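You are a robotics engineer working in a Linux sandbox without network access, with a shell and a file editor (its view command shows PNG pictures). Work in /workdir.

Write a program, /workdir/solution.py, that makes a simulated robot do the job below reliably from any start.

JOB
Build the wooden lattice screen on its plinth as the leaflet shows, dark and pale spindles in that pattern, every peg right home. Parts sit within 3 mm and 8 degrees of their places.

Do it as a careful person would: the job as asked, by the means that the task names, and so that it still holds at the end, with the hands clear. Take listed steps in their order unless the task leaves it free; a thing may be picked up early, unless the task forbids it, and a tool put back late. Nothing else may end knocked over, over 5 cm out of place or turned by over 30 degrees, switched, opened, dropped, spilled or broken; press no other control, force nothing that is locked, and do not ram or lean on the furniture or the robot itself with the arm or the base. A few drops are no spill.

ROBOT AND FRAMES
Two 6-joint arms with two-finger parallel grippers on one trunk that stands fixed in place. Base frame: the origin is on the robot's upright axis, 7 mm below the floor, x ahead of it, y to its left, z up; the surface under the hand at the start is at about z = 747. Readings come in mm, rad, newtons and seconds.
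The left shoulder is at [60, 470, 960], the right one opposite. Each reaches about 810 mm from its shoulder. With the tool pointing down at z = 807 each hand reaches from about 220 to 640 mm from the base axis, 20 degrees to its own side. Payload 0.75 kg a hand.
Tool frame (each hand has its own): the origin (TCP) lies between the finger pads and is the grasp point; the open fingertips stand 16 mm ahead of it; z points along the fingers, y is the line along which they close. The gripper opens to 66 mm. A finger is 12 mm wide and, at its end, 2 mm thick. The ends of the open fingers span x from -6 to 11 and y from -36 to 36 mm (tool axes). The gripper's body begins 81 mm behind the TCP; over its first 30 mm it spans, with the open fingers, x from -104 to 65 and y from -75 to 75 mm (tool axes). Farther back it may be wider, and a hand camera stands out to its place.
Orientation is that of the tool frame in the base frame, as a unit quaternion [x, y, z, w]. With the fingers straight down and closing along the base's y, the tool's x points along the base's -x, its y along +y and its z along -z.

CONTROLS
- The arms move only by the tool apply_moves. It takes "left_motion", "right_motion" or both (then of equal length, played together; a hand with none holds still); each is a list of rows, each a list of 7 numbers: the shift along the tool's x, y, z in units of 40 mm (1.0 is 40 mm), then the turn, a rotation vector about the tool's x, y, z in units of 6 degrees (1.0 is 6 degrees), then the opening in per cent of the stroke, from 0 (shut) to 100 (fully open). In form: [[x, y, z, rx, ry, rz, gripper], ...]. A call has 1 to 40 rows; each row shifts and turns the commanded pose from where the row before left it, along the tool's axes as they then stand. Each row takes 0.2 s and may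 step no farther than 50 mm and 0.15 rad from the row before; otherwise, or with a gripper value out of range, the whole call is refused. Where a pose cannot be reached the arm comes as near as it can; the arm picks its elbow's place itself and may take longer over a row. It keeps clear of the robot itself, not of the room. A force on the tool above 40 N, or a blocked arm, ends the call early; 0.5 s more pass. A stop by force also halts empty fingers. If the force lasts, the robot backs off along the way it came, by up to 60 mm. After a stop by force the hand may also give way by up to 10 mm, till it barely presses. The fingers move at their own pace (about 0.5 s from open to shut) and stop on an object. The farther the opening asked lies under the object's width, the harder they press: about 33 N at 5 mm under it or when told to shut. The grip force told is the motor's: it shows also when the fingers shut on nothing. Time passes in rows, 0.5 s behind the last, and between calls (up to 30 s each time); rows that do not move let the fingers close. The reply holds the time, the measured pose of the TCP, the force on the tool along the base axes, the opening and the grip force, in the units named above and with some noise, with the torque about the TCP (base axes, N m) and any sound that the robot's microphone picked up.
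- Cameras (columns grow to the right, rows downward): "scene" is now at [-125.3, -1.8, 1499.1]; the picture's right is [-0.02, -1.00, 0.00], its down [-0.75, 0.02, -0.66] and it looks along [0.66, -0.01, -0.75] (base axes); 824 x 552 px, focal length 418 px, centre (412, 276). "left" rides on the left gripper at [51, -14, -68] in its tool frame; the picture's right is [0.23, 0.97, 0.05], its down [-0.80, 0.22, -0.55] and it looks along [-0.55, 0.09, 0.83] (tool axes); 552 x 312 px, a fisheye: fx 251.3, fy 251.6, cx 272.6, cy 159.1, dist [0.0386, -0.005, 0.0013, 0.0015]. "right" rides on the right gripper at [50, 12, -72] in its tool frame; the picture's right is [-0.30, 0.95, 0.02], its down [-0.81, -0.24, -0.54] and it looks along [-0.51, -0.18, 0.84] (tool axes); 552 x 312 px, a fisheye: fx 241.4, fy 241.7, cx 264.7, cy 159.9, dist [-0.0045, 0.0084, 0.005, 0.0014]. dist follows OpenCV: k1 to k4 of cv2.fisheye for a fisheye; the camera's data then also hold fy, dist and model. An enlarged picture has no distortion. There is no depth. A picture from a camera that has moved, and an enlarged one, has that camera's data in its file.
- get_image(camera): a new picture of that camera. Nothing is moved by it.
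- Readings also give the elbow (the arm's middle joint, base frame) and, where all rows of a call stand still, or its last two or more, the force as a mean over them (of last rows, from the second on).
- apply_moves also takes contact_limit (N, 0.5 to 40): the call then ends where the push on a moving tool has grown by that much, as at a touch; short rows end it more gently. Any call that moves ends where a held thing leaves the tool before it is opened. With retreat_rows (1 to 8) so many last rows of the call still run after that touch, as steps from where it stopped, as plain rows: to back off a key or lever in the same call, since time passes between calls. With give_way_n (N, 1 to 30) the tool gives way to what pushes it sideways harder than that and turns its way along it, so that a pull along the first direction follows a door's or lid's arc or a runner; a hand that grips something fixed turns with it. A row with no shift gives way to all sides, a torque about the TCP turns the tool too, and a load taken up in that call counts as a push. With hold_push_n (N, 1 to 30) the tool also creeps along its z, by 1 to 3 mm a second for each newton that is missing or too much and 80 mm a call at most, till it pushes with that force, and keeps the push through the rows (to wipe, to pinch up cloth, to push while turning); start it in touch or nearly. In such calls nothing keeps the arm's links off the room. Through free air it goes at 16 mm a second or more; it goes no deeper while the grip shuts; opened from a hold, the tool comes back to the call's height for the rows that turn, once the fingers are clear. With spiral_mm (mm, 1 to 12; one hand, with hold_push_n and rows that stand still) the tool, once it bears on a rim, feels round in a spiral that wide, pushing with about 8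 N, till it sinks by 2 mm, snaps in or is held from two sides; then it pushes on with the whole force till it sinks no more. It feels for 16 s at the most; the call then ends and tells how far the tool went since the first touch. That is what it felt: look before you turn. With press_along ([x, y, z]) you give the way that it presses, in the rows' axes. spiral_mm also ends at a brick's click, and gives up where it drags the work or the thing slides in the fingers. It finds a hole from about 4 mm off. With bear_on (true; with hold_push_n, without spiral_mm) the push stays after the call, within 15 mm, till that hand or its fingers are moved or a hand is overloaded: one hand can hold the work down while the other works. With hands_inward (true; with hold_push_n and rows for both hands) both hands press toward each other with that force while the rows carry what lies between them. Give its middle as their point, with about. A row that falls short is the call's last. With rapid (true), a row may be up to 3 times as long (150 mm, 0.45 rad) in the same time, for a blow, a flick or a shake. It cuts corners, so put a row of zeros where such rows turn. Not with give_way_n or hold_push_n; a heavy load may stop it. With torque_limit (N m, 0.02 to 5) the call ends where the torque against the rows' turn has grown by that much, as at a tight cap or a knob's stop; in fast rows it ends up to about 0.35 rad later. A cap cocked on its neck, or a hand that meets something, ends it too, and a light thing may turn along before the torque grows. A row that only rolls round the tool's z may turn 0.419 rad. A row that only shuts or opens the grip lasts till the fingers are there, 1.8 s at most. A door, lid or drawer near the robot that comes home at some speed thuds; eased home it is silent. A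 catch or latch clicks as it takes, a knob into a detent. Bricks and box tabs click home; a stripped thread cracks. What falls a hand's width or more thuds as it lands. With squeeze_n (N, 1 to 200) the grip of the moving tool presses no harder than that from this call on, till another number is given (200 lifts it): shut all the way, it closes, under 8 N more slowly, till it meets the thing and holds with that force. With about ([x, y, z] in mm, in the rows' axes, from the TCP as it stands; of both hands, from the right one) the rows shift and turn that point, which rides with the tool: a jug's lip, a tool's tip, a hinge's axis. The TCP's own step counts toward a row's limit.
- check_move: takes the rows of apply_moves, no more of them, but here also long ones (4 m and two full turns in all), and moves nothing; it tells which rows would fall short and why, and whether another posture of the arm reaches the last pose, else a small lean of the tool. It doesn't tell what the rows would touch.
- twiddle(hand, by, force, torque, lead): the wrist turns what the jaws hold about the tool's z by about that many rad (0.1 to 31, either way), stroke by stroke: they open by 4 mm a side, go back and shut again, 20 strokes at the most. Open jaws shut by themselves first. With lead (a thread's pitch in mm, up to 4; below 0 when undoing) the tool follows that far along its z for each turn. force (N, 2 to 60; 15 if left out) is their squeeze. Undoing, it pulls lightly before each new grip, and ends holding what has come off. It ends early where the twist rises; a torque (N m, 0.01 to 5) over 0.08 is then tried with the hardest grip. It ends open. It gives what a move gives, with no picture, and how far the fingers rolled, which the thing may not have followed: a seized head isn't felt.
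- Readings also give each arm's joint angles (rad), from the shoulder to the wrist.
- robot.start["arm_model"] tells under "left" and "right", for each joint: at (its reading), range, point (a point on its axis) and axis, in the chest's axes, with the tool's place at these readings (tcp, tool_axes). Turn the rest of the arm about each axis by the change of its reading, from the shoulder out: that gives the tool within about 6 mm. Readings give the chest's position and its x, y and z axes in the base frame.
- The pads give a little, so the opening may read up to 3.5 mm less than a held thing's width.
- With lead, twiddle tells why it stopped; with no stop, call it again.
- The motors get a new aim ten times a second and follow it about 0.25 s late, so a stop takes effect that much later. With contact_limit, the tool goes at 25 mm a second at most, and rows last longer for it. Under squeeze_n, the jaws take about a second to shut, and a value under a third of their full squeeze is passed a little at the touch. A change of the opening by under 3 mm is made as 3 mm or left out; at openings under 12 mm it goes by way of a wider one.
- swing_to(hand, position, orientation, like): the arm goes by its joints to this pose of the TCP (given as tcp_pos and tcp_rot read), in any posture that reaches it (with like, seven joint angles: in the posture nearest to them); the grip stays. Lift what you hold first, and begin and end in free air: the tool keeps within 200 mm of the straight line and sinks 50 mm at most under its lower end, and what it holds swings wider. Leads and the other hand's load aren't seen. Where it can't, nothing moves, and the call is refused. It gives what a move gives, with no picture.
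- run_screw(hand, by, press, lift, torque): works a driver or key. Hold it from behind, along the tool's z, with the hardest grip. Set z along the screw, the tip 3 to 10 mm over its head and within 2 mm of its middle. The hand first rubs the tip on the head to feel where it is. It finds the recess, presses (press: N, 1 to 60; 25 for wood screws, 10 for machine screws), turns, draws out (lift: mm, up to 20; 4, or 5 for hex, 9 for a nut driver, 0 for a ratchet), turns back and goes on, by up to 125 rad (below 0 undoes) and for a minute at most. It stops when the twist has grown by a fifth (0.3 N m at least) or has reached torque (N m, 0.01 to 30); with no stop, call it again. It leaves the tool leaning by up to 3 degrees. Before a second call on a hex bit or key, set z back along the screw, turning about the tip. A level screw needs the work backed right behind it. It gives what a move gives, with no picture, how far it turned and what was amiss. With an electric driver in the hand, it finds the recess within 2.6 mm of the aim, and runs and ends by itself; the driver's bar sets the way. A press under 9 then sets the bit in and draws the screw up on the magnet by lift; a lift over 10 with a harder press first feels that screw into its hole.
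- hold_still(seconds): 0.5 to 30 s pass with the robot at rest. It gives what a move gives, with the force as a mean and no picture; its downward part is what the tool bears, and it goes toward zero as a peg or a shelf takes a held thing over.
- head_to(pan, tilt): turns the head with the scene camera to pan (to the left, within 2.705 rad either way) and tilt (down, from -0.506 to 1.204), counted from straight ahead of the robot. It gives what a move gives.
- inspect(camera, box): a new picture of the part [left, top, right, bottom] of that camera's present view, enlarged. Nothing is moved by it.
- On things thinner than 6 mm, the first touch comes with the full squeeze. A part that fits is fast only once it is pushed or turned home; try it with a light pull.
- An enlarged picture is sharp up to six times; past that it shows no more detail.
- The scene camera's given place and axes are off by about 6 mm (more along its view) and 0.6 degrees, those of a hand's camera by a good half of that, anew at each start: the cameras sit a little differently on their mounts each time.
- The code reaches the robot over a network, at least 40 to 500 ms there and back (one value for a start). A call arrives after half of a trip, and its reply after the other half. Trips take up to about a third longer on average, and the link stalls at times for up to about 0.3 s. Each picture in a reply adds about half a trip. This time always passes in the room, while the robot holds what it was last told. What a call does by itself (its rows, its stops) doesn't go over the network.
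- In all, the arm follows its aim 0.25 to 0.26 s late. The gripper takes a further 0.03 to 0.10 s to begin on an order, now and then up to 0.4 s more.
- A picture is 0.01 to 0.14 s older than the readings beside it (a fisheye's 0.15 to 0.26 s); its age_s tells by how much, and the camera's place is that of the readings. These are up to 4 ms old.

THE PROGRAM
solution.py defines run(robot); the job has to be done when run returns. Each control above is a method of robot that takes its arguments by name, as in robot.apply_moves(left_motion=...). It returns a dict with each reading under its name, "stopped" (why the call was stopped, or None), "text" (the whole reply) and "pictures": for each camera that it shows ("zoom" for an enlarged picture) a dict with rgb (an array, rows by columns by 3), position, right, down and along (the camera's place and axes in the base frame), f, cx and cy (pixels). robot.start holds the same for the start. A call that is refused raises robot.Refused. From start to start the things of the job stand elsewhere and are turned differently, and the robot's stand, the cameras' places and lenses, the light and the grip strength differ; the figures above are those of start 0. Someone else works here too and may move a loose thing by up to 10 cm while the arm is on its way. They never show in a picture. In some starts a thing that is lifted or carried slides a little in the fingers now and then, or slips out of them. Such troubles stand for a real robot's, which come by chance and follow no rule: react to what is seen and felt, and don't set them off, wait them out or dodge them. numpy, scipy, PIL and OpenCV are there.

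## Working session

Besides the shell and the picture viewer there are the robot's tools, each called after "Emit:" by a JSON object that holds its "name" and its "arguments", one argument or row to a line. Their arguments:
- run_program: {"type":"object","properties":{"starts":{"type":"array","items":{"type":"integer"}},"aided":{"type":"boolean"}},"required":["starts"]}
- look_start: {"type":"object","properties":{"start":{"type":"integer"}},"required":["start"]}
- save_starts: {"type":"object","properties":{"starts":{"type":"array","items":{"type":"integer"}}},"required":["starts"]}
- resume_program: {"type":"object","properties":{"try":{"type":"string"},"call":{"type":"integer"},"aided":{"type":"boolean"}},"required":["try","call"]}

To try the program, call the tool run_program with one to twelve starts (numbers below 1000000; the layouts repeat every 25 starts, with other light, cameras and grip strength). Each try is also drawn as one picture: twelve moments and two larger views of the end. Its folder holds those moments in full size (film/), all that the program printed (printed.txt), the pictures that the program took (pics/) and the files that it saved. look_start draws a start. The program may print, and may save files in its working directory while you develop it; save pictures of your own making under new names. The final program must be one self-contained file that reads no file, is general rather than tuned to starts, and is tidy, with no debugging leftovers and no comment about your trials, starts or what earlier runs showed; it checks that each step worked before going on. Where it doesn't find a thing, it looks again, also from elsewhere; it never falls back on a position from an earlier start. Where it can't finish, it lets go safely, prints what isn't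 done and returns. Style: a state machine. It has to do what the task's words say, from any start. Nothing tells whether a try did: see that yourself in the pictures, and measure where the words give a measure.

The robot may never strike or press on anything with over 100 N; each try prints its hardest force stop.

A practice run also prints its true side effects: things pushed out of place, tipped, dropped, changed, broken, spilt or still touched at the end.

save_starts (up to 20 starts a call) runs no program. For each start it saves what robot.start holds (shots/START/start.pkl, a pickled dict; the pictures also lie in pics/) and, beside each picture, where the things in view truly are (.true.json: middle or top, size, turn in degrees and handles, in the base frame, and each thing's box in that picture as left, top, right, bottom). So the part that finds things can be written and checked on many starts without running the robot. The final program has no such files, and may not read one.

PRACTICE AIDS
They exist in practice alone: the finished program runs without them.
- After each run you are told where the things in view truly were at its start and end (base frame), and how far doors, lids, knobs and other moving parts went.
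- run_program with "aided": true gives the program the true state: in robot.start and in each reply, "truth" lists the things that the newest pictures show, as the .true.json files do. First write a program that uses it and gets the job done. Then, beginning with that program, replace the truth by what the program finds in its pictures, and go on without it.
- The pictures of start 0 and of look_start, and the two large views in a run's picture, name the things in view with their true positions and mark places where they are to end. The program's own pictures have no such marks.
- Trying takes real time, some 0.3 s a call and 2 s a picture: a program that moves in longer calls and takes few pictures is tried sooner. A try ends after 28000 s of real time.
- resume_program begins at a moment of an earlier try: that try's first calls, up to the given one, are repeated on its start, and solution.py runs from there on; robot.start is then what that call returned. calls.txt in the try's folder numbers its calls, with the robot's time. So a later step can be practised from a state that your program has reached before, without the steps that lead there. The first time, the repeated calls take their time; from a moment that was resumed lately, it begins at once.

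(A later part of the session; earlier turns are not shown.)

```bash
cd /workdir && cat src/70_planning.py
```

```text
# ---------------------------------------------------------------- planning

FAR = 32.0
PINCH = frame(position=(3, 0, 10))
JOINT_SPARE = np.array([0.1, 0.1, 0.18, 0.15, 0.15, 0.15])
HALF_TURNS = np.array([np.diag((x, y, x * y, 1.0)) for x, y in ((1, 1), (-1, -1), (1, -1), (-1, 1))])
TWINS = {"spindle": np.array([frame(about_z(k * np.pi / 18)) @ flip for k in range(36) for flip in HALF_TURNS[::2]]),
         "bar": HALF_TURNS, "rail": HALF_TURNS, "crest": HALF_TURNS[:2], "stile": HALF_TURNS[:1]}


def nearest_twin(thing, pose):
    """Of the poses that look the same as a thing's, the one nearest to a pose."""
    if thing.kind == "spindle":
        axis = thing.pose[:3, 2] * np.sign(thing.pose[:3, 2] @ pose[:3, 2])
        across = np.cross(pose[:3, 2], axis)
        return frame(turn(unit(across) * np.arcsin(min(norm(across), 1))) @ pose[:3, :3], thing.pose[:3, 3])
    return max((thing.pose @ twin for twin in TWINS[thing.kind]), key=lambda twin: (twin * pose)[:3, :3].sum())


def ends_of(shape):
    """The two ends of a shape's longest axis."""
    low, high = shape.skin.min(0), shape.skin.max(0)
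    return (low + high) / 2 + np.outer([-0.5, 0.5], (high - low) * (high - low == (high - low).max()))


def misfit(place, pose):
    """How far the two ends of a part at a pose are from where its place wants them."""
    return carry(pose, ends_of(place.shape)) - carry(nearest_twin(place, pose), ends_of(place.shape))


@functools.lru_cache(maxsize=None)
def gripper_balls(opening):
    """Balls (middle and radius) that cover the gripper, in the tool frame."""
    balls = [(*point, 9.0) for point in box_points(GRIPPER_BOXES[:4] - [0, 0, 0, 5, 5, 5], 18)]
    for back in (1, 5, 10, 16, 23, 31, 40, 50, 61, 73):
        radius = 1 + 0.155 * back
        for x, side in itertools.product(np.linspace(-1.5 - 0.3 * back, 8 + 0.08 * back, 4), (-1, 1)):
            balls.append((x, side * (opening / 2 + 0.1 * back + radius), 17 - back, radius))
    return np.array(balls + [(0, 0, -160, 44), (0, 0, -200, 48)])


def tool_balls(arm, load):
    """Balls that cover a gripper and the points of its load, in the tool frame."""
    return np.vstack([gripper_balls(round(arm.opening)), np.c_[load, np.full(len(load), 2.0)]])


def arm_balls(arm, q, riding):
    """Balls that cover the forearm and those that ride with the tool, in the base frame."""
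    elbow, wrist, _, tool = arm.links(q)
    return np.vstack([np.c_[carry(tool, riding[:, :3]), riding[:, 3]],
                      np.c_[np.linspace(wrist, elbow, 8), np.full(8, 42)]])


class Obstacles:
    """Things as boxes, rounded for spindles, that an arm keeps clear of."""

    def __init__(self, things):
        self.axes = np.float32([thing.pose[:3, :3] for thing in things for _ in thing.shape.boxes])
        self.middles = np.float32(np.vstack([carry(thing.pose, thing.shape.boxes[:, :3]) for thing in things]))
        self.halves = np.float32(np.vstack([thing.shape.boxes[:, 3:] for thing in things]))
        round_ones = np.float32([thing.kind == "spindle" for thing in things for _ in thing.shape.boxes])
        self.rounding = 0.75 * round_ones * self.halves.min(1)
        extents = (np.abs(self.axes) * self.halves[:, None]).sum(2) + FAR
        self.lows, self.highs = self.middles - extents, self.middles + extents

    def distances(self, points, which):
        """How far points, given as columns, lie outside some of the boxes."""
        rounding = self.rounding[which, None]
        inner = self.axes[which].transpose(0, 2, 1) @ (points - self.middles[which, :, None])
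        x, y, z = beyond = (np.abs(inner) - (self.halves[which] - rounding)[..., None]).transpose(1, 0, 2)
        return np.sqrt(sum(np.maximum(beyond, 0) ** 2)) + np.minimum(np.maximum(np.maximum(x, y), z), 0) - rounding

    def clearance(self, balls):
        """The least gap between some balls and the boxes, up to FAR."""
        bunches = np.resize(np.float32(balls), (len(balls) // 32 + 1, 32, 4)).transpose(0, 2, 1).copy()
        bunches[-1] = balls[np.arange(-32, 0) % len(balls)].T
        points, radii = bunches[:, :3], bunches[:, 3:]
        near = ((points - radii).min(2)[:, None] < self.highs) & ((points + radii).max(2)[:, None] > self.lows)
        bunch, box = np.nonzero(near.all(2))
        return (self.distances(points[bunch], box) - radii[bunch, 0]).min(initial=FAR)


class Hold:
    """A way to hold a part: the tool's pose in the part's frame. A skew turns the fingers off the part's faces."""

    def __init__(self, tool, width, cost=0.0, skew=(0, 0, 0)):
        self.square = tool
        self.tool = tool @ PINCH @ frame(turn(np.radians(skew))) @ inverse(PINCH)
        self.width, self.cost, self.skewed = width, cost, any(skew)


def holds_for(kind, shape):
    """The ways in which a kind of part may be held."""

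    def hold(point, width, lean, cost, yaw=0.0, short=0.0, skew=(0, 0, 0)):
        """The tool leans (degrees) from the part's -z, in a plane turned about z by yaw, and stops short by so much."""
        pinch = frame(about_z(yaw) @ about_y(np.radians(180 - lean)), shape.scale * np.array(point))
        made = Hold(pinch @ inverse(shifted(PINCH, short * UP)), shape.scale * width, cost, skew)
        made.name = (point, lean, round(np.degrees(yaw)), short, sum(skew))  # DEV
        return made

    if kind == "spindle":
        return [hold((0, 0, 0), 20.8, lean, ((abs(lean) - 35) / 40) ** 2 + 0.5 * (lean < 0) + cost, 0, short, (0, 0, skew))
                for short, skew, cost in ((0, 0, 0), (4, 0, 1.5), (3, -25, 3), (3, 25, 3))
                for lean in (0, 12, 24, 33, 40, 46, 52, 60, 70, 85, -15, -30, -45, -60, -80) if abs(lean) > 1.5 * abs(skew)]
    if kind == "stile":
        return [hold((0, 0, z), 24, lean, ((lean + 15) / 60) ** 2 + (lean > 10) + k % 2, QUARTER * k)
                for z in (142, 105) for k in range(4) for lean in (0, 20, 35, 50, 70, -12, -24, -36, -50, -65, -80)
                if k % 2 == 0 or abs(lean) >= 45]
    width, points = {"bar": (20, [(x, 11) for x in COLUMNS]), "rail": (24, [(x, 11) for x in range(-100, 101, 20)]),
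                     "crest": (14, [(0, 35), (-12, 31), (12, 31), (-54, 27), (54, 27), (-96, 21), (96, 21)])}[kind]
    return [hold((x, 0, z), width, lean, (x / 55) ** 2 + (lean / 60) ** 2 + abs(skew) / 5, skew=(skew, 0, 0))
            for x, z in points for lean in (0, 12, 22, 30, 36, 42, 50, 60, 70, -15, -30, -45, -60) for skew in (0, -12, 12, -24, 24)]


def awkwardness(q):
    """The cost of a posture: the elbow should be bent, and the wrist bent and not wound up."""
    if q is None or (q < JOINT_LOW + JOINT_SPARE).any() or (q > JOINT_HIGH - JOINT_SPARE).any():
        return np.inf
    return (max(1.3 - q[2], 0) / 0.35) ** 2 + (max(0.45 - abs(q[4]), 0) / 0.17) ** 2 + 0.08 * (q[3] ** 2 + q[5] ** 2)


def tightness(room):
    """The cost of having only so much room."""
    return 3 * np.exp((2 - room) / 4) if room > 1 else np.inf


class Stance:
    """An arm at a part, with the fingers open round it, and the postures by which hand and part come and go."""

    def __init__(self, arm, thing, hold, twin):
        self.arm, self.thing, self.hold = arm, thing, hold
        self.relative = twin @ hold.tool
        self.tool = thing.pose @ self.relative
        self.joints = arm.reach(self.tool)
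        self.cost = awkwardness(self.joints)
        if self.cost == np.inf:
            return
        if thing.kind == "stile" and thing.pose[2, 2] > 0.7:
            self.way_out = -64 * self.tool[:3, 2]
        else:
            self.way_out = 52 * unit(UP - self.tool[2, 1] * self.tool[:3, 1] - 0.3 * self.tool[:3, 2])
        self.hover = self.nearby(shifted(self.tool, self.way_out))
        self.cost = max(self.cost, awkwardness(self.hover)) + 3 * self.tool[2, 1] ** 2

    def nearby(self, tool):
        q, turned = self.arm.reach(tool, self.joints), norm(step_between(self.tool, tool)[3:])
        return q if q is not None and np.abs(q - self.joints).max() < 0.75 + turned else None

    def crowding(self, obstacles):
        """Chooses how far the fingers open and from where the part comes. Returns the cost of the little room."""
        options = []
        for play, graze, cost in ((14, 0, 0.0), (8, 0, 1.2), (8, 3.5, 3.0)):
            balls = gripper_balls(round(self.hold.width + play))
            balls = arm_balls(self.arm, self.joints, balls - np.outer(balls[:, 2] > 0, [0, 0, 0, graze]))
            room = FAR
            for share in np.linspace(0, 1, 5):
                if room > 1:
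                    room = min(room, obstacles.clearance(balls + np.r_[share * self.way_out, 0]))
            options.append((cost + tightness(room), self.hold.width + play))
            if min(options)[0] < cost + 1.2:
                break
        cost, self.opening = min(options)
        if cost == np.inf:
            return cost
        shut, wide, leads = gripper_balls(round(self.hold.width)), gripper_balls(60), []
        for q in (self.nearby(pose @ self.relative) for pose in self.thing.lead_ins):
            leads.append(np.inf if q is None else 0.5 * awkwardness(q) + tightness(obstacles.clearance(arm_balls(self.arm, q, shut))))
        self.lead_in = int(np.argmin(leads))
        own = Obstacles([self.thing]).clearance(np.c_[carry(self.tool, wide[:, :3]), wide[:, 3]])
        return cost + min(leads) + 0.7 * tightness(own)


def best_stance(arm, thing, hold, obstacles, shunned=()):
    """The cheapest stance at a part with a hold, or None. Those near a shunned tool pose cost more."""
    if hold.skewed and thing.pegged:
        return None
    tools = thing.pose @ TWINS[thing.kind] @ hold.tool
    likely = ((tools[:, 2, 2] < 0.15) & (np.abs(tools[:, 2, 1]) < 0.65)
              & (norm(tools[:, :3, 3] - HAND * tools[:, :3, 2] - arm.shoulder) < 580))
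    best, limit, stances = None, np.inf, [Stance(arm, thing, hold, twin) for twin in TWINS[thing.kind][likely]]
    for stance, tool in itertools.product(stances, shunned):
        stance.cost += 3 * np.exp(-norm(step_between(stance.tool, tool) / np.repeat([25, 0.7], 3)))
    for stance in sorted(stances, key=lambda stance: stance.cost):
        if stance.cost + 0.3 < limit:
            stance.cost += stance.crowding(obstacles)
            if stance.cost < limit:
                best, limit = stance, stance.cost
    return best


def open_places(part, mat, arms, things, count):
    """Places on the mat where a part may be set down for a while, near the arms and clear of the things.

    There are up to so many for each way in which the part may rest.
    """
    if part.kind == "spindle":
        ways = [np.eye(3)] * 3 + [about_z(k * np.pi / 3) @ about_y(QUARTER) for k in range(3)]
    elif part.kind == "stile":
        ways = [about_z(k * np.pi / 4) @ about_x(roll) @ about_y(-QUARTER) for k in range(8) for roll in (-QUARTER, 0, QUARTER)]
    else:
        ways = [about_z(k * np.pi / 8) for k in range(8)]
    spots = np.array([(u, v, 0.0) for u in range(-230, 50, 15) for v in range(-360, 361, 15)])
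    spots = spots[np.argsort(sum((norm(carry(mat.pose, spots) - arm.shoulder) - 400) ** 4 for arm in arms))]
    obstacles, chosen = Obstacles([thing for thing in things if thing.middle[2] > mat.z and thing is not part]), []
    for way in ways * count:
        rest = resting(part.shape, way)
        low, high = part.shape.skin.min(0), part.shape.skin.max(0)
        spine = np.linspace(*carry(rest, ends_of(part.shape)), 12)
        points = carry(mat.pose, spots[:, None] + spine)
        room = obstacles.distances(np.float32(points.reshape(-1, 3).T), slice(None)).min(0).reshape(len(spots), -1).min(1)
        free = (room > 26 + (high - low).min() / 2) & (np.abs(spots[:, None] + spine)[..., :2] < mat.HALF - 25).all((1, 2))
        for spot in spots[free & (points[..., 0].min(1) > 240)]:
            if all(other is not way or norm(spot - taken) > 70 for other, taken in chosen):
                chosen.append((way, spot))
                break
    return [Place(part.kind, part.shape, part.tone, mat, shifted(resting(part.shape, way), spot)) for way, spot in chosen]


class Transfer:
    """The first leg of the cheapest way by which the arms bring one of some parts to one of some places."""

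    def __init__(self, arms, parts, places, things, shunned):
        holds = sorted(holds_for(parts[0].kind, parts[0].shape), key=lambda hold: hold.cost)
        self.grips, self.parts, self.onward = list(itertools.product(holds, arms)), parts, {}
        self.things, self.shunned, self.obstacles, self.stances = things, shunned, {}, {}
        self.cost, self.take, self.give = np.inf, None, None
        self.add_goals(dict.fromkeys(places, 0.0))

    def add_goals(self, onward):
        """Tries more places, each with the cost of going on from there."""
        self.onward |= onward
        for goal, part in itertools.product(sorted(onward, key=onward.get), self.parts):
            cost, take, give = self.leg(part, goal, self.cost - onward[goal])
            if take is not None:
                self.cost, self.take, self.give = cost + onward[goal], take, give

    def add_stops(self, stops):
        """Tries stops at which the part is set down, to be taken on by another hold or the other arm."""
        onward = {}
        for stop, goal in itertools.product(stops, sorted(self.onward, key=self.onward.get)):
            spent = self.onward[goal] + stop.risk
            cost, give, _ = self.leg(goal, stop, onward.get(stop, self.cost - 0.5) - spent)
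            if give is not None:
                onward[stop] = cost + spent
        self.add_goals(onward)

    def stance(self, thing, hold, arm):
        if thing not in self.obstacles:
            self.obstacles[thing] = Obstacles([other for other in self.things if [other] not in ([thing], self.parts)])
        if (thing, hold, arm) not in self.stances:
            self.stances[thing, hold, arm] = best_stance(arm, thing, hold, self.obstacles[thing], self.shunned)
        return self.stances[thing, hold, arm]

    def leg(self, one, other, limit):
        """The cost of the cheapest grip that serves at two things, and its stances there, if it is under the limit."""
        best = (limit, None, None)
        for hold, arm in self.grips:
            first = hold.cost < best[0] and self.stance(one, hold, arm)
            second = first and hold.cost + first.cost < best[0] and self.stance(other, hold, arm)
            if second and hold.cost + first.cost + second.cost < best[0]:
                best = (hold.cost + first.cost + second.cost, first, second)
        return best


def route(arm, goal, obstacles, riding):
    """Postures by which an arm swings to a goal, raised at the shoulder as far as the obstacles demand."""
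    ends = (tuple(arm.joints), tuple(goal))
    places = [arm_balls(arm, q, riding) for q in ends]
    rooms = [obstacles.clearance(balls) for balls in places]

    @functools.lru_cache(maxsize=None)
    def risk(start, end):
        """The cost of the room that is lacking on the way from one posture to another."""
        change, share, total = np.subtract(end, start), 0.0, 0.0
        length = np.abs(change) @ [600, 600, 450, 200, 200, 120]
        while share < 1 and total < 200 and length > 0:
            balls = arm_balls(arm, start + share * change, riding)
            room = obstacles.clearance(balls)
            wanted = min(28, *(least - 2 + 0.25 * norm(balls - place).mean() for least, place in zip(rooms, places)))
            step = max(room, 8)
            total += max(np.exp(-room / 8) - np.exp(-wanted / 8), 0) * step
            share += step / length
        return total

    @functools.lru_cache(maxsize=None)
    def raised(end, steps):
        """A posture above an end, to the side from which it is best come at."""
        options = [tuple(end + 0.09 * steps * np.array([side, -1, 0, 0, 0, 0])) for side in (0, -0.4, 0.4)]
        return options[0] if risk(end, options[0]) < 1 else min(options, key=lambda q: risk(end, q))

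    best, best_cost = None, np.inf
    for up, down in sorted(itertools.product((0, 1, 2, 3, 5, 7, 9), repeat=2), key=sum):
        cost = up + down + (up > 0) + (down > 0)
        if cost < best_cost:
            first, last = raised(ends[0], up), raised(ends[1], down)
            for leg in ((ends[0], first), (ends[1], last), (first, last)):
                cost += risk(*leg) if cost < best_cost else 0
        if cost < best_cost:
            best, best_cost = [first] * (up > 0) + [last] * (down > 0) + [ends[1]], cost
    log("route", len(best), best_cost)
    return np.array(best)
```

```bash
cd /workdir && cat src/75_bench.py
```

```text
# ---------------------------------------------------------------- the bench

KIT = {"rack": 2, "stile": 2, "rail": 1, "crest": 1, "bar": 2, "spindle": 12}
SEARCH_SPOTS = np.array([(-70, 320, 20), (-60, 110, 20), (-150, 330, 20), (40, 280, 20), (-170, 100, 20), (60, 90, 20)], float)
EYES = np.array([(-200, 50, 330), (0, 160, 325), (120, 0, 325), (-100, -150, 320)], float)
CALIBRATION_POSES = [((-60, 80, 120), 10, 0, 50), ((-170, 60, 100), 5, 0, -40), ((-60, 30, 110), 25, 0, 140),
                     ((-160, 20, 150), 30, 30, 20), ((-130, 80, 110), -15, -40, -40)]


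class Bench:
    """What is known of the things on the table, and the ways to look at them and move among them."""

    def __init__(self, robot):
        self.robot = robot
        self.arms = [Arm(robot, "left"), Arm(robot, "right")]
        self.head = Head(robot, self.arms)
        self.mat, self.shapes, self.plinth = None, make_shapes(0.96), None
        self.fixtures, self.loose, self.places, self.leaning, self.bars = [], [], [], [], []

    @property
    def built(self):
        return [self.plinth] + [place for place in self.places if place.filled] if self.plinth else []

    @property
    def things(self):
        return self.fixtures + self.loose + self.built + self.leaning

    def forget(self, part):
        self.loose = [thing for thing in self.loose if thing is not part]

    # moving

    def travel(self, arm, goal, load=np.zeros((0, 3))):
        """Swings an arm to a posture, clear of the things; load holds points of what it carries, in the tool frame."""
        for _ in range(3):
            for q in route(arm, goal, Obstacles(self.things), tool_balls(arm, load)):
                arm.swing(q)
                if arm.stopped:
                    break
            if not arm.stopped or (len(load) and arm.empty):
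                return
        raise Setback("the arm is stopped on its way")

    def park(self, arm, load=np.zeros((0, 3))):
        if np.abs(arm.joints - arm.rest).max() > 0.1:
            self.travel(arm, arm.rest, load)

    # looking

    def mosaic(self, pose):
        return [self.head.look(carry(pose, [u, v, 0]), 140) for v in (375, 125, -125, -375) for u in (-200, 70)]

    def views_round(self, arm, point, registered=True):
        """Hand views of a point from high up on four sides."""
        views = []
        if arm.opening < STROKE - 4:
            arm.set_grip(STROKE)
        for eye in point + EYES * [1, -arm.sign, 1]:
            back = 10 * unit((arm.shoulder + [200, 0, 0] - eye) * [1, 1, 0])
            for q in next(filter(None, (arm.vantages(eye + k * back, point) for k in range(40))), [])[:1]:
                self.travel(arm, q)
                views.append(arm.look())
        self.park(arm)
        return [self.register(view) for view in views] if registered else views

    def on_side(self, arm, spot):
        """A spot of the mat's left half, or for the right arm its mirror image."""
        return carry(self.mat.pose, np.multiply(spot, [1, -arm.sign, 1]))

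    def lay_out(self, z, mosaic):
        """Maps the mat at a height. The table, the robot's deck and all that lies off the mat become obstacles."""
        for view in (self.head.whole, *mosaic):
            view.pose = self.head.true_camera(view.read_pose)
        pose = find_mat(self.head.whole, z)
        if pose is None:
            raise Setback("the mat is not in sight")
        self.mat = Mat(pose, mosaic)
        self.fixtures = [slab(pose, (0, 0, -55), (900, 1200, 50)), slab(frame(), (-20, 0, 740), (200, 600, 95)),
                         slab(pose, (0, -700, 0), (400, 200, 60)), slab(pose, (0, 700, 0), (400, 200, 60))]

    def calibrate(self):
        """Measures the errors of the cameras and the joints against the mat. Returns hand views of the racks."""
        for arm in self.arms:
            arm.swing(arm.leaning(np.r_[arm.pose[:2, 3], 1110], 10))
            arm.swing(arm.rest)
        pose = find_mat(self.head.overview(), 750.0)
        if pose is None:
            raise Setback("the mat is not in sight")
        mosaic = self.mosaic(pose)
        self.lay_out(750.0, mosaic)
        self.loose = [slab(pose, (0, 0, 0), (400, 600, 220))]
        views = [view for arm in self.arms for view in self.views_round(arm, self.on_side(arm, SEARCH_SPOTS[0]), False)]
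        self.adjust(mosaic, views, (45, 6, 3), 30)
        stiles = find_standing_stiles(self.shapes["stile"], self.mat, mosaic + views, [])
        self.loose = [slab(pose, (0, 0, 0), (400, 600, 50)), slab(pose, (300, 0, 0), (170, 250, 260)), *stiles]
        low_views = []
        for arm in self.arms:
            for place, *angles in CALIBRATION_POSES:
                q = arm.leaning(self.on_side(arm, place), *angles)
                if Obstacles(self.things).clearance(arm_balls(arm, q, gripper_balls(STROKE))) > 15:
                    self.travel(arm, q)
                    low_views.append(arm.look())
            self.park(arm)
        self.adjust(mosaic, views + low_views, (25, 4), 12)
        self.adjust(mosaic, views + low_views, (6, 3), 4)
        for view in views:
            self.register(view)
        self.loose = []
        return views

    def adjust(self, mosaic, views, searches, doubt):
        """One round of calibration on hand views whose poses are in doubt by so many mm."""
        matches = [(view, self.mat.locate(view, searches, doubt)) for view in views]
        sightings = [(view, *match) for view, match in matches if match is not None]
        log("located", len(sightings), "of", len(views))
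        if any(sum(view.owner is arm for view, *_ in sightings) < 2 for arm in self.arms):
            raise Setback("a hand's camera does not make out the mat")
        self.lay_out(calibrate(self.head, self.arms, self.mat, sightings), mosaic)
        for view in views:
            view.pose = view.owner.true_camera(view.read_pose)
        log("z", self.mat.z, *[np.degrees(arm.offsets) for arm in self.arms])

    def register(self, view):
        """Corrects the pose of a hand view by the felt that it shows."""
        if self.mat.locate(view, (5, 3), 1.5) is None:
            self.mat.locate(view, (12, 4, 3), 5)
        return view

    def find_plinth(self, mosaic, views):
        """Finds the plinth, and by its size that of the kit. Its x is to point to the robot's right."""
        shape = self.shapes["plinth"]
        for found in find_lying("plinth", shape, Plan(self.mat, mosaic), mosaic, []):
            level = frame(about_z(heading(found.pose[:3, 0])), (*found.pose[:2, 3], self.mat.z))
            fit = Fit(shape, level, (2, 2, 1, 0, 0, 0.3, 0.03), mosaic + views)
            self.shapes = make_shapes(shape.scale * fit.growth)
            self.plinth = Thing("plinth", self.shapes["plinth"], fit.pose @ HALF_TURNS[int(fit.pose[1, 0] > 0)])
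            log("plinth", fit.quality, self.plinth.shape.scale, self.plinth.pose[:3, 3], self.mat.z)
            return
        raise Setback("the plinth is not in sight")

    def follow_plinth(self, mosaic):
        """Notes where the plinth now is, with all that it bears."""
        plinth = self.plinth
        fit = Fit(plinth.shape, plinth.pose, (2, 2, 0, 0, 0, 1), mosaic, solids_of(self.built[1:] + self.loose))
        log("  plinth again", fit.quality, deg6(step_between(plinth.pose, fit.pose)))
        found = None
        if fit.quality < SURE["plinth"]:
            found = next(find_lying("plinth", plinth.shape, Plan(self.mat, mosaic), mosaic, []), None)
        if found is None and fit.quality < 0.4:
            raise Setback("the plinth is not in sight")
        pose = (found or fit).pose
        plinth.pose = shifted(pose @ HALF_TURNS[int(pose[1, 0] > 0)], (plinth.pose - pose)[2, 3] * UP)

    def review(self):
        """Empties the places whose parts are gone, from the top down to the first layer that still bears one.

        If the lattice has tipped over on its pegs, leaning holds its parts as they now stand.
        """
        top = max(thing.middle[2] for thing in self.built)
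        middles = carry(self.plinth.pose, [(x, 0, 0.6 * (top - self.mat.z)) for x in (-70, 70)])
        views, bearing = [self.head.look(middle, 125) for middle in middles], -np.inf
        sway = self.sway(views)
        slack, moved = (1, frame()) if sway is None else (3, sway)
        parts = {place: Thing(place.kind, place.shape, moved @ place.pose, place.tone) for place in self.built[1:]}
        for place in self.built[:0:-1]:
            if place.pose[2, 3] > bearing - 5 or (place.kind == "stile" and not self.places[-2].filled):
                part, others = parts[place], [parts.get(thing, thing) for thing in self.built + self.loose if thing is not place]
                fit = Fit(part.shape, part.pose, slack * np.array([1, 1, 0.5, *[60 / part.size] * 3]), views,
                          solids_of(others, -0.2), frame(position=part.middle))
                log("    review", place, round(fit.quality, 2), round(fit.share, 2), misfit(place, fit.pose).ravel())
                part.pose, place.filled = fit.pose, fit.quality > 0.48 or fit.share < 0.2
                if place.filled and place.kind != "stile":
                    bearing = place.pose[2, 3]
        self.leaning = [] if sway is None else [parts[place] for place in self.built[1:]]
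        self.bars = self.locate_bars(views, [])

    def sway(self, views):
        """The move by which the top bar has tipped off its place, or None."""
        hinge = self.plinth.pose @ frame(position=24 * self.plinth.shape.scale * UP)
        for bar in [place for place in self.built if place.kind == "bar"][-1:]:
            starts = [hinge @ frame(about_x(lean)) @ inverse(hinge) @ bar.pose for lean in (0, -0.17, 0.17, -0.34, 0.34)]
            fit = best_fit([Fit(bar.shape, start, (3, 3, 2.5, 4, 1, 1.5), views, about=hinge) for start in starts])
            log("    sway", round(fit.quality, 2), misfit(bar, fit.pose).ravel())
            if fit.quality > 0.5 and norm(misfit(bar, fit.pose).mean(0)) > 5:
                return fit.pose @ inverse(bar.pose)
        return None

    def locate_bars(self, views, others):
        """The ends of the built bars, which have some play, in the plinth's frame."""
        ends = []
        for bar in (place for place in self.built if place.kind == "bar"):
            solids = solids_of([thing for thing in self.built + others if thing is not bar], -0.2)
            fit = Fit(bar.shape, bar.pose, (3, 2.5, 0.3, 1, 0.1, 1), views, solids, frame(bar.pose[:3, :3], bar.middle))
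            ends.append(local(self.plinth.pose, carry(fit.pose, ends_of(bar.shape))))
            note_sights(fit.sights)  # DEV
        return ends

    def missing(self, kind):
        return max(KIT[kind] - sum(thing.kind == kind for thing in self.loose + self.built), 0)

    def find_loose(self, mosaic, close_views):
        """Forgets the loose things that are no longer where they were, and looks for those that are missing."""
        views, plan = mosaic + close_views, Plan(self.mat, mosaic)
        for thing in list(self.loose):
            self.loose.remove(thing)
            fit = Fit(thing.shape, thing.pose, (1, 1, 1, 1, 1, 0.5), views, solids_of(self.loose + self.built))
            log("  again", thing.kind, thing.tone, round(fit.quality, 2), round(fit.share, 2))
            if fit.quality > SURE[thing.kind] - 0.1 or fit.share < 0.3:
                self.loose.append(thing)
        for kind in (*KIT, "lying stile"):
            shape, known = self.shapes[kind.split()[-1]], self.loose + self.built
            if kind == "spindle":
                finds = find_spindles(shape, self.mat, views, known) if close_views else []
            elif kind == "stile":
                finds = find_standing_stiles(shape, self.mat, views, known)
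            else:
                finds = find_lying(kind.split()[-1], shape, plan, views, known)
            self.loose += itertools.islice(finds, self.missing(kind.split()[-1]))
        log("missing", {kind: self.missing(kind) for kind in KIT if self.missing(kind)})

    def gauge(self, arm, place, part, doubt):
        """Measures a part by a hand against its place, and notes where the base of that place now is."""
        borne = self.built[1:] if place.base is self.plinth else []
        seat = [place.base] + (borne[-9:] if place.kind != "stile" else [])
        others = [thing for thing in borne if thing not in seat]
        scene = self.head.look(place.middle, max(place.size / 2 + 25, 75))
        gauging = Gauging(scene, arm.look(), seat, others, frame(position=place.pose[:3, 3]), part, doubt)
        if gauging.seat_changed:
            raise Setback("the work is not as it was")
        place.base.pose = gauging.shift @ place.base.pose
        return gauging

    def tongues(self, place, stile):
        """Where the bars end at a stile's place, in its frame. As the hand may hide them, their y is that of the last review."""
        now = self.locate_bars([self.head.look(carry(place.pose, [110, 0, 80]), 120)], [stile])
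        now, before = (local(place.seat, np.array(ends)[:, int(place.seat[0, 3] > 0)]) for ends in (now, self.bars))
        log("  tongues", now[:, :2].ravel(), "reviewed", before[:, :2].ravel())
        return np.c_[now[:, 0], before[:, 1]]
```

```bash
cd /workdir && sed -n 1,290p src/80_builder.py
```

```text
# ---------------------------------------------------------------- the job

ENTRY = {"spindle": 9.0, "bar": 9.0, "stile": 12.0, "rail": 28.0, "crest": 10.0}
# The stages by which a stile takes the tongues of the bars. Each has the stile's turn and then, for the lower
# and the upper tongue, how far the foremost lip of the groove reaches past its end and pushes it aside.
OUTSIDE, BESIDE, TOUCHING, AROUND = np.array([(0.5, -4, -3.5, -4, -3.2), (0.5, 2.3, -3.5, 2.5, -3.2),
                                              (0.45, 2.3, 1, 2.5, 2.3), (0.08, 3.7, 1.4, 4, 2.8)])


def places_of(pattern, shapes, plinth):
    """The places of the parts on the plinth, in the order of the leaflet."""
    steps = []
    for row, tones in enumerate(pattern):
        if row:
            steps.append(("bar", None, 0, 4 + 60 * row))
        steps += [("spindle", tones[k], COLUMNS[k], 44 + 60 * row) for k in (0, 3, 1, 2)]
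    steps += [("stile", None, x, 24) for x in POSTS] + [("rail", None, 0, 184), ("crest", None, 0, 202)]
    return [Place(kind, shapes[kind], tone, plinth, frame(about_z(np.pi * (x > 0)), plinth.shape.scale * np.array([x, 0, z])))
            for kind, tone, x, z in steps]


class Builder:
    """The state machine. Each state returns the next one, and a setback leads to recover."""

    def __init__(self, robot):
        self.bench = Bench(robot)
        self.views, self.pattern = None, None
        self.job, self.arm, self.grip, self.error = None, None, None, np.eye(4)
        self.setbacks, self.searches, self.tries, self.shunned, self.engaged = 0, 0, 0, [], False

    def run(self):
        state = self.calibrate
        while state is not None:
            checkpoint(self, state)  # DEV
            try:
                state = state()
            except (Setback, self.bench.robot.Refused) as setback:
                print(f"In state {state.__name__}: {setback}.")
                log("SETBACK", state.__name__, setback)
                self.setbacks += 1
                state = self.recover if self.setbacks < 10 else self.give_up

    # getting ready

    def calibrate(self):
        self.views = self.bench.calibrate()
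        return self.read_leaflet

    def read_leaflet(self):
        bench = self.bench
        for radius in (260, 300, 235, 350):
            view = bench.head.look(carry(bench.mat.pose, [300, 0, 0]), radius)
            corners = card_corners(view)
            self.pattern = None if corners is None else read_pattern(view, corners)
            if self.pattern is not None:
                bench.fixtures.append(card_in_room(view, corners, bench.mat.z))
                return self.survey
        raise Setback("the leaflet cannot be read")

    def survey(self):
        bench = self.bench
        mosaic = bench.mosaic(bench.mat.pose)
        bench.find_plinth(mosaic, self.views)
        bench.find_loose(mosaic, self.views)
        bench.places = places_of(self.pattern, bench.shapes, bench.plinth)
        self.views = None  # DEV
        return self.choose

    # fetching a part

    @property
    def to_do(self):
        return [place for place in self.bench.places if not place.filled]

    def stops_for(self, part, arms):
        """Where a part may wait near some arms: on the mat, or a stile also in a rack's free socket."""
        bench = self.bench
        stops = open_places(part, bench.mat, arms, bench.things, 1 if part.kind == "stile" else 2)
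        for rack, k in itertools.product([thing for thing in bench.loose if thing.kind == "rack"], range(8)):
            socket = Place("stile", part.shape, None, rack, frame(about_z(k * np.pi / 4), part.shape.scale * STILE_HOLE))
            if part.kind == "stile" and not overlaps(socket, [thing for thing in bench.loose if thing not in (part, rack)]):
                stops.append(socket)
        return stops

    def plan(self, parts, places):
        """The cheapest transfer, with the more stops to choose from the harder it is."""
        bench = self.bench
        job = Transfer(bench.arms, parts, places, bench.things, self.shunned)
        if job.cost > 4.5:
            job.add_stops(self.stops_for(parts[0], bench.arms))
        if job.cost > 9:
            job.add_stops([stop for arm in bench.arms for stop in self.stops_for(parts[0], [arm])])
        job.stances = job.obstacles = job.onward = None  # DEV
        return job if job.take else None

    def plan_aside(self, thing, spot):
        """A transfer that takes a thing away from a spot."""
        stops = [stop for arm in self.bench.arms for stop in self.stops_for(thing, [arm])]
        return self.plan([thing], [stop for stop in stops if norm(stop.skin - spot).min() > 90])

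    def choose(self):
        """Plans how a part gets to the next place. What is in the way is moved aside first."""
        if self.bench.leaning:
            return self.straighten
        if not self.to_do:
            return self.finish
        place, loose = self.to_do[0], [thing for thing in self.bench.loose if thing.kind != "rack"]
        parts = [thing for thing in loose if str(thing) == str(place)]
        parts.sort(key=lambda part: part.middle @ place.pose[:3, 0])
        choices = [[part] for part in parts] if place.kind == "stile" or len(parts) < 2 else [parts]
        stray = next((thing for thing in loose if gaps(thing.skin, solids_of([place])).min() < 3), None)
        if stray is None:
            self.job = next(filter(None, (self.plan(choice, [place]) for choice in choices)), None)
        else:
            self.job = self.plan([stray], [place]) if stray in parts else self.plan_aside(stray, place.middle)
        if self.job is None and self.searches:
            pairs = [(norm(thing.skin - part.middle).min(), thing, part) for part in parts for thing in loose if thing is not part]
            jobs = (self.plan_aside(thing, part.middle) for gap, thing, part in sorted(pairs, key=lambda pair: pair[0]) if gap < 80)
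            self.job = next(filter(None, jobs), None)
        if self.job is None:
            return self.search
        self.arm, self.tries = self.job.take.arm, 0
        log("JOB", len(self.bench.built), self.job.take.thing, self.arm.side, "cost %.1f" % self.job.cost, self.job.take.hold.name, "from", self.job.take.thing.middle, "to", self.job.give.thing.middle, "" if self.job.give.thing is place else "VIA", self.job.take.joints, self.job.give.joints)
        return self.approach

    def approach(self):
        """Brings the open hand over the part, and checks that the part is still there."""
        bench, arm, take = self.bench, self.arm, self.job.take
        for other in bench.arms:
            if other is not arm:
                bench.park(other)
        bench.travel(arm, take.hover)
        arm.set_grip(take.opening)
        part, others = take.thing, [thing for thing in bench.loose + (bench.leaning or bench.built) if thing is not take.thing]
        views = [arm.look(), bench.head.look(part.middle, part.size / 2 + 25)]
        self.shunned.append(take.tool)
        reckoned = views[0].pose
        self.error = bench.register(views[0]).pose @ inverse(reckoned)
        fit = Fit(part.shape, part.pose, (1.5, 1.5, 1, *[150 / part.size] * 3), views, solids_of(others), frame(position=part.middle))
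        log("  refit", [(len(s.weights), round(float(s.weights.mean()), 2)) for s in fit.sights], deg6(step_between(part.pose, fit.pose)), "err", carry(self.error, part.middle) - part.middle)
        note_sights(fit.sights)  # DEV
        if fit.quality < 0.42:
            bench.forget(part)
            raise Setback(f"the {part.kind} is no longer where it was")
        part.pose = fit.pose
        return self.grasp

    def grasp(self):
        arm, take = self.arm, self.job.take
        tool = inverse(self.error) @ take.thing.pose @ take.relative
        slack = (1.2, 1.2, 1.2, 0.02, 0.02, 0.02)
        arm.glide(shifted(tool, 0.55 * take.way_out))
        arm.settle(shifted(tool, 0.5 * take.way_out), PINCH, (1.5, 1.5, 5, 0.03, 0.03, 0.03))
        arm.glide(tool, 8)
        miss = arm.settle(tool, PINCH, slack, 3)
        log("  at part", deg6(miss))
        if norm(miss[:3]) > 5:
            raise Setback(f"the fingers do not get round the {take.thing.kind}")
        self.grip = inverse(take.relative)
        self.bench.forget(take.thing)
        arm.set_grip(0)
        log("  shut", arm.opening, take.hold.width)
        self.check_grip()
        return self.lift

    def lift(self):
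        self.arm.glide(shifted(self.arm.pose, 42 * UP), 10)
        self.check_grip()
        self.shunned.pop()
        return self.redirect if self.job.take.hold.skewed else self.carry

    @property
    def gripped(self):
        return -6 < self.arm.opening - self.job.take.hold.width < 3

    def check_grip(self):
        if not self.gripped:
            raise Setback(f"the {self.job.take.thing} does not sit in the fingers")

    @property
    def held(self):
        """The part in the fingers, in the arm's reckoning."""
        part = self.job.take.thing
        return Thing(part.kind, part.shape, self.arm.pose @ self.grip, part.tone)

    @property
    def load(self):
        """Points of the part in the fingers, in the tool frame."""
        return np.zeros((0, 3)) if self.grip is None else carry(self.grip, box_points(self.held.shape.boxes, 16))

    def doubt(self, size):
        """How the part may have moved in the fingers."""
        turns = (2, 6, 2) if self.held.kind == "spindle" else (1.2, 2, 1)
        return Doubt(self.arm.pose @ PINCH, size * np.array([2, 0.7, 2, *turns]))

    def carry(self):
        """Brings the part over its place."""
        give, place = self.job.give, self.job.give.thing
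        over = self.arm.reach(shifted(give.tool, self.offset(ENTRY[place.kind] + 16, 20)), give.joints)
        if over is None:
            raise Setback("the place is out of reach")
        self.engaged = False
        self.bench.travel(self.arm, over, self.load)
        if self.arm.empty:
            raise Setback(f"the {place} has slipped out of the fingers")
        return self.align if place.pegged else self.set_down

    # fitting it

    @property
    def place(self):
        return self.job.give.thing

    @property
    def entry(self):
        return ENTRY[self.place.kind] * self.place.shape.scale

    def offset(self, height, outward=0.0):
        """From the place to a point over it. A stile comes from outside, for the bars' tongues to enter its groove."""
        return height * UP - outward * self.place.pose[:3, 0] * self.place.tongued

    def gauge(self, size):
        """Measures the held part against its place. Returns how far its ends are from theirs, in the base's axes."""
        self.check_grip()
        place = self.job.give.thing
        gauging = self.bench.gauge(self.arm, place, self.held, self.doubt(size))
        if gauging.quality < 0.4:
            gauging = self.bench.gauge(self.arm, place, self.held, self.doubt(3))
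        if gauging.quality < 0.35:
            raise Setback(f"the {place.kind} in the fingers cannot be made out")
        self.error, self.grip = gauging.error, inverse(self.arm.pose) @ gauging.pose
        return misfit(place, self.error @ gauging.pose)

    def tool_for(self, pose):
        """The tool pose that puts the held part at a pose."""
        return inverse(self.error) @ pose @ inverse(self.grip)

    @property
    def foot(self):
        """The point of the held part that meets its seat first."""
        ends = carry(self.held.pose, ends_of(self.place.shape))
        return ends[ends[:, 2].argmin()] if self.place.kind in ("spindle", "stile") else ends.mean(0)

    @property
    def inward(self):
        """The way to aim off, since the soft arm lets a peg that meets something slip the other way."""
        return unit((self.arm.links(self.arm.joints)[1] + 0.1 * self.arm.shoulder - 1.1 * self.foot) * [1, 1, 0])

    @property
    def height(self):
        """How far the held part is over its place."""
        return misfit(self.place, self.error @ self.held.pose)[:, 2].mean()

    def bring(self, offset, step=6.0, precision=None, free=True):
        """Moves the held part to an offset from its place, and trims it there to within so many mm."""
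        arm, place = self.arm, self.place
        tool = self.tool_for(shifted(nearest_twin(place, self.held.pose), offset))
        arm.glide(tool, step, free)
        if precision is not None:
            turns = {"spindle": (0.05, 0.05, 0.2), "stile": (0.015, 0.015, 0.06)}.get(place.kind, (0.02, 0.02, 0.008))
            miss = arm.settle(tool, frame(position=local(arm.pose, self.foot)), precision * np.array([1, 1, 2.5, *turns]), 7)
            log("  trimmed", deg6(miss))
        log("  brought", offset, "now", misfit(place, self.error @ self.held.pose).ravel(), "out", unit((self.foot - arm.shoulder)[:2]))

    def align(self):
        """Lines the part up just over its holes."""
        outward = 11 * (self.place.tongued and not self.engaged)
        self.gauge(1)
        if norm(step_between(self.tool_for(nearest_twin(self.place, self.held.pose)), self.job.give.tool)[3:]) > 0.25:
            self.lift_clear()
            return self.redirect
        self.bring(self.offset(self.entry + 7, outward))
        self.gauge(0.4)
        return self.engage if outward else self.insert

    @property
    def side(self):
        """The side from which a stile is turned in."""
        return (-1, 1)[self.job.give.lead_in]

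    def lip(self, side):
        """Where a lip of the raised stile's groove passes the two bars, in the stile's frame."""
        return self.place.shape.scale * np.array([(12, -4.65 * side, z) for z in (50, 110)]) - (self.entry + 6) * UP

    def depths(self, tongues):
        """How far the hindmost lip reaches past the end of each tongue."""
        return local(self.place.pose, carry(self.error @ self.held.pose, self.lip(-self.side)))[:, 0] - tongues[:, 0]

    def at_tongues(self, stage, tongues):
        """The tool pose for a stage of turning a stile in. Each new try pushes the tongues by another measure."""
```

```bash
cd /workdir && sed -n 290,540p src/80_builder.py
```

```text
        """The tool pose for a stage of turning a stile in. Each new try pushes the tongues by another measure."""
        scale = self.place.shape.scale
        low, high = tongues + (stage[1:].reshape(2, 2) + [0, 1.1 * self.tries % 2.5 - 3.9 * scale]) * [1, self.side]
        lean = turn(np.cross(UP, np.r_[high - low, 0]) / (60 * scale))
        lip = frame(lean @ about_z(self.side * stage[0]), (*low, 50 * scale))
        return self.tool_for(self.place.pose @ lip @ frame(position=-self.lip(self.side)[0]))

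    def pass_through(self, stages, tongues):
        arm = self.arm
        arm.follow([arm.nearest_posture(self.at_tongues(stage, tongues), arm.joints) for stage in stages])
        log("  stage", stages[-1][0], "lip miss", (carry(arm.pose @ self.grip, self.lip(self.side)) - carry(self.at_tongues(stages[-1], tongues) @ self.grip, self.lip(self.side))).dot(self.place.pose[:3, :2] * [1, self.side]).ravel())

    def engage(self):
        """Brings the stile before the tongues, turned so that one lip of its groove comes first."""
        self.arm.glide(self.at_tongues(OUTSIDE, self.bench.tongues(self.place, self.held)))
        self.gauge(0.5)
        return self.turn_in

    def turn_in(self):
        """Lays one lip against the tongues and turns the other round them. If a bar is pushed along, the stile backs off."""
        tongues, lip = self.bench.tongues(self.place, self.held), self.grip @ frame(position=self.lip(self.side).mean(0))
        for start, stage in ((OUTSIDE, BESIDE), (BESIDE, TOUCHING)):
            self.pass_through(np.linspace(start, stage, 5)[1:], tongues)
            miss = self.arm.settle(self.at_tongues(stage, tongues), lip, (0.7, 0.7, 2.5, 0.012, 0.012, 0.05))
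            log("  settled", deg6(miss))
        stages = np.linspace(TOUCHING, AROUND, 10)
        for way in (stages[1:], *[stages[-1:]] * 3):
            self.pass_through(way, tongues)
            now = self.bench.tongues(self.place, self.held)
            log("  turned: depths", self.depths(now), "pushed", (now - tongues)[:, 0])
            self.engaged = self.depths(now).min() > 1.6
            if self.engaged:
                return self.insert
            if (now - tongues)[:, 0].max() > 1.5:
                break
        self.pass_through(np.vstack([stages[::-1], np.linspace(TOUCHING, BESIDE, 5), OUTSIDE]), tongues)
        return self.try_again

    def enter(self, mouth):
        """Lowers the part past the height at which pegs meet their holes, and works them in. Returns whether they went."""
        self.bring((mouth - 5) * UP + 0.8 * self.inward, 2.5, free=False)
        for push in (0.2, 0.5):
            if self.height > mouth - 2.5:
                forces = [push * self.inward + side * np.cross(UP, self.inward) - 2 * UP for side in (0, 0, 0.3, -0.3, 0)]
                self.arm.press(self.foot, forces)
                log("  pressed", misfit(self.place, self.error @ self.held.pose).ravel())
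        return self.height < mouth - 2.5

    def insert(self):
        """Lowers the part home. If a peg misses its hole, the part is lifted again."""
        self.bring((self.entry + 3) * UP + 0.5 * self.inward, 3, 0.55)
        entered = self.enter(self.entry)
        if entered and self.place.kind == "rail":
            misses = self.gauge(0.6)
            log("  half", misses.ravel())
            entered = misses[:, 2].max() < self.entry - 1.5 and self.enter(ENTRY["spindle"])
        if entered:
            self.bring(-0.5 * UP, 3, free=False)
        misses = self.gauge(0.6)
        log("  inserted", misses.ravel())
        if misses[:, 2].max() < 5.5 and norm(misses[:, :2]).min() < 2.5 and norm(misses[:, :2]).max() < 6:
            return self.release
        self.arm.glide(shifted(self.arm.pose, (self.entry + 8 - misses[:, 2].min()) * UP), 5)
        return self.try_again

    def try_again(self):
        self.tries += 1
        log("AGAIN", self.tries)
        if self.tries > 5:
            self.shunned.append(self.job.give.tool)
            raise Setback(f"the {self.place} does not go home")
        return self.align

    def measure_grip(self):
        """Measures how the part sits in the fingers, even if it has turned far in them."""
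        bench, arm, part = self.bench, self.arm, self.held
        views = [arm.look(), bench.head.look(part.middle, part.size / 2 + 25)]
        reckoned, doubt, fits = views[0].pose, self.doubt(1.5), []
        self.error = bench.register(views[0]).pose @ inverse(reckoned)
        squared = inverse(self.job.take.hold.square) @ self.job.take.hold.tool @ self.grip
        for pivot in np.radians([0, -20, 20, -40, 40, -60, 60]):
            for grip in [self.grip, squared][:1 + self.job.take.hold.skewed]:
                start = self.error @ doubt.about @ frame(about_y(pivot)) @ inverse(PINCH) @ grip
                fits.append(Fit(part.shape, start, doubt.spread, views, about=doubt.about))
            if best_fit(fits).quality > 0.55:
                break
        fit = best_fit(fits)
        log("  held", [round(f.quality, 2) for f in fits], deg6(step_between(part.pose, fit.pose)))
        note_sights(fit.sights)  # DEV
        if fit.quality > 0.35:
            self.grip = inverse(self.error @ arm.pose) @ fit.pose

    def set_down(self):
        """Sets the part on the mat."""
        self.measure_grip()
        self.bring(5 * UP, precision=1.0)
        self.bring(-1 * UP, 2)
        return self.release

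    def release(self):
        arm, give = self.arm, self.job.give
        arm.set_grip(give.opening)
        self.grip = None
        arm.glide(shifted(arm.pose, give.way_out), 10)
        return self.check

    def check(self):
        """Sees that the part sits in its place, now that the hand is off it."""
        bench, place = self.bench, self.place
        views = [self.arm.look(), bench.head.look(place.middle, place.size / 2 + 25)]
        views[0].pose = self.error @ views[0].pose
        fit = Fit(place.shape, place.pose, (1, 1, 1.5, *[120 / place.size] * 3), views,
                  solids_of(bench.built + bench.loose, -0.2), frame(position=place.middle))
        misses = misfit(place, fit.pose)
        log("  check", [(len(s.weights), round(float(s.weights.mean()), 2)) for s in fit.sights], misses.ravel())
        note_sights(fit.sights)  # DEV
        if fit.quality < 0.35:
            raise Setback(f"the {place} is not where it was let go")
        if place.base is not bench.plinth or norm(misses).max() > 3.5:
            bench.loose.append(Thing(place.kind, place.shape, fit.pose, place.tone))
            if place.base is bench.plinth:
                raise Setback(f"the {place} does not sit right")
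            return self.choose
        place.filled = True
        self.setbacks, self.searches = max(self.setbacks - 2, 0), 0
        return self.choose if self.to_do and self.to_do[0].kind == place.kind == "spindle" else self.review

    def review(self):
        """Looks the screen over before more is put on it."""
        self.bench.park(self.arm)
        before = self.to_do
        self.bench.review()
        if self.to_do != before or self.bench.leaning:
            raise Setback("parts have left their places")
        return self.choose

    # setbacks and ends

    def lift_clear(self):
        """Takes the hand up and away from what it is at, with what it holds."""
        arm = self.arm
        if arm.empty:
            self.grip = None
        if self.grip is None:
            ways = [45 * unit(UP - arm.pose[:3, 2])]
        else:
            ways = [35 * UP, self.offset(5, 20)]
        for way in ways if Obstacles(self.bench.things).clearance(arm_balls(arm, arm.joints, tool_balls(arm, self.load))) < 30 else []:
            path = arm.line(arm.pose, shifted(arm.pose, way), 6, arm.joints)
            if path is not None:
                arm.follow(path, False)

    def recover(self):
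        """Gets the hands out of the way, and takes stock of the screen and of all that lies about."""
        bench, views = self.bench, []
        if not bench.places:
            return self.calibrate
        if self.arm is not None:
            spot = np.r_[self.arm.pose[:2, 3], bench.mat.z + 20]
            self.lift_clear()
            bench.park(self.arm, self.load)
        for arm in bench.arms:
            bench.park(arm)
        mosaic = bench.mosaic(bench.mat.pose)
        bench.follow_plinth(mosaic)
        bench.review()
        if self.arm is not None and self.grip is None:
            views = bench.views_round(self.arm, spot)
        bench.find_loose(mosaic, views)
        return self.choose if self.grip is None else self.redirect

    def redirect(self):
        """Plans anew for the part as it now sits in the fingers: to its place at first, or else to the mat."""
        bench, arm, place = self.bench, self.arm, self.place
        self.measure_grip()
        self.tries += 1
        places = open_places(self.held, bench.mat, [arm], bench.things, 2)
        is_open = gaps(place.skin, solids_of(bench.loose)).min(initial=FAR) > 3 and place not in self.to_do[1:]
        if self.tries < 4 and self.gripped and is_open and not bench.leaning:
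            places.insert(0, place)
        hold, obstacles = Hold(inverse(self.grip), self.job.take.hold.width), Obstacles(bench.things)
        for place in places:
            give = best_stance(arm, place, hold, obstacles)
            if give is not None:
                self.job.give = give
                log("REDIRECT", place.middle, give.cost)
                return self.carry
        return self.put_back

    def put_back(self):
        """Takes the part back to where it came from."""
        arm, take = self.arm, self.job.take
        self.bench.travel(arm, arm.nearest_posture(shifted(take.tool, 42 * UP), take.joints), self.load)
        arm.glide(take.tool, 4, False)
        arm.set_grip(take.opening)
        self.grip = None
        arm.glide(shifted(arm.pose, take.way_out), 10)
        return self.recover

    def straighten(self):
        """Takes a leaning lattice by its last part, and sets it upright."""
        bench, place = self.bench, self.bench.built[-1]
        job = Transfer(bench.arms, bench.leaning[-1:], [place], [thing for thing in bench.things if thing is not place], self.shunned)
        if job.take is None:
            return self.give_up
        self.job, self.arm = job, job.take.arm
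        job.stances = job.obstacles = job.onward = None  # DEV
        log("STRAIGHTEN", job.cost, job.take.hold.name, self.arm.side)
        self.approach()
        self.grasp()
        self.bring(2 * UP, 3, free=False)
        self.bring(-0.5 * UP, 2, free=False)
        bench.leaning = []
        self.release()
        return self.review

    def search(self):
        """Looks again for a part that is missing or cannot be got at, each time from other places."""
        bench = self.bench
        log("SEARCH", self.searches, self.to_do[0])
        if self.searches == len(SEARCH_SPOTS):
            return self.give_up
        spot, self.searches = SEARCH_SPOTS[self.searches], self.searches + 1
        views = [view for arm in bench.arms for view in bench.views_round(arm, bench.on_side(arm, spot))]
        bench.find_loose(bench.mosaic(bench.mat.pose), views)
        return self.choose

    def finish(self):
        for arm in self.bench.arms:
            self.bench.park(arm)
        print("The lattice screen is built.")

    def give_up(self):
        """Lets go safely, and tells what is not done."""
        try:
            if self.grip is not None:
                self.lift_clear()
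                self.put_back()
            for arm in self.bench.arms if self.bench.fixtures else []:
                self.bench.park(arm)
        except (Setback, self.bench.robot.Refused) as setback:
            print(f"While letting go: {setback}.")
        print("The screen is not finished. Not in place:", ", ".join(map(str, self.to_do)) or "any part")


def run(robot):
    Builder(robot).run()
```

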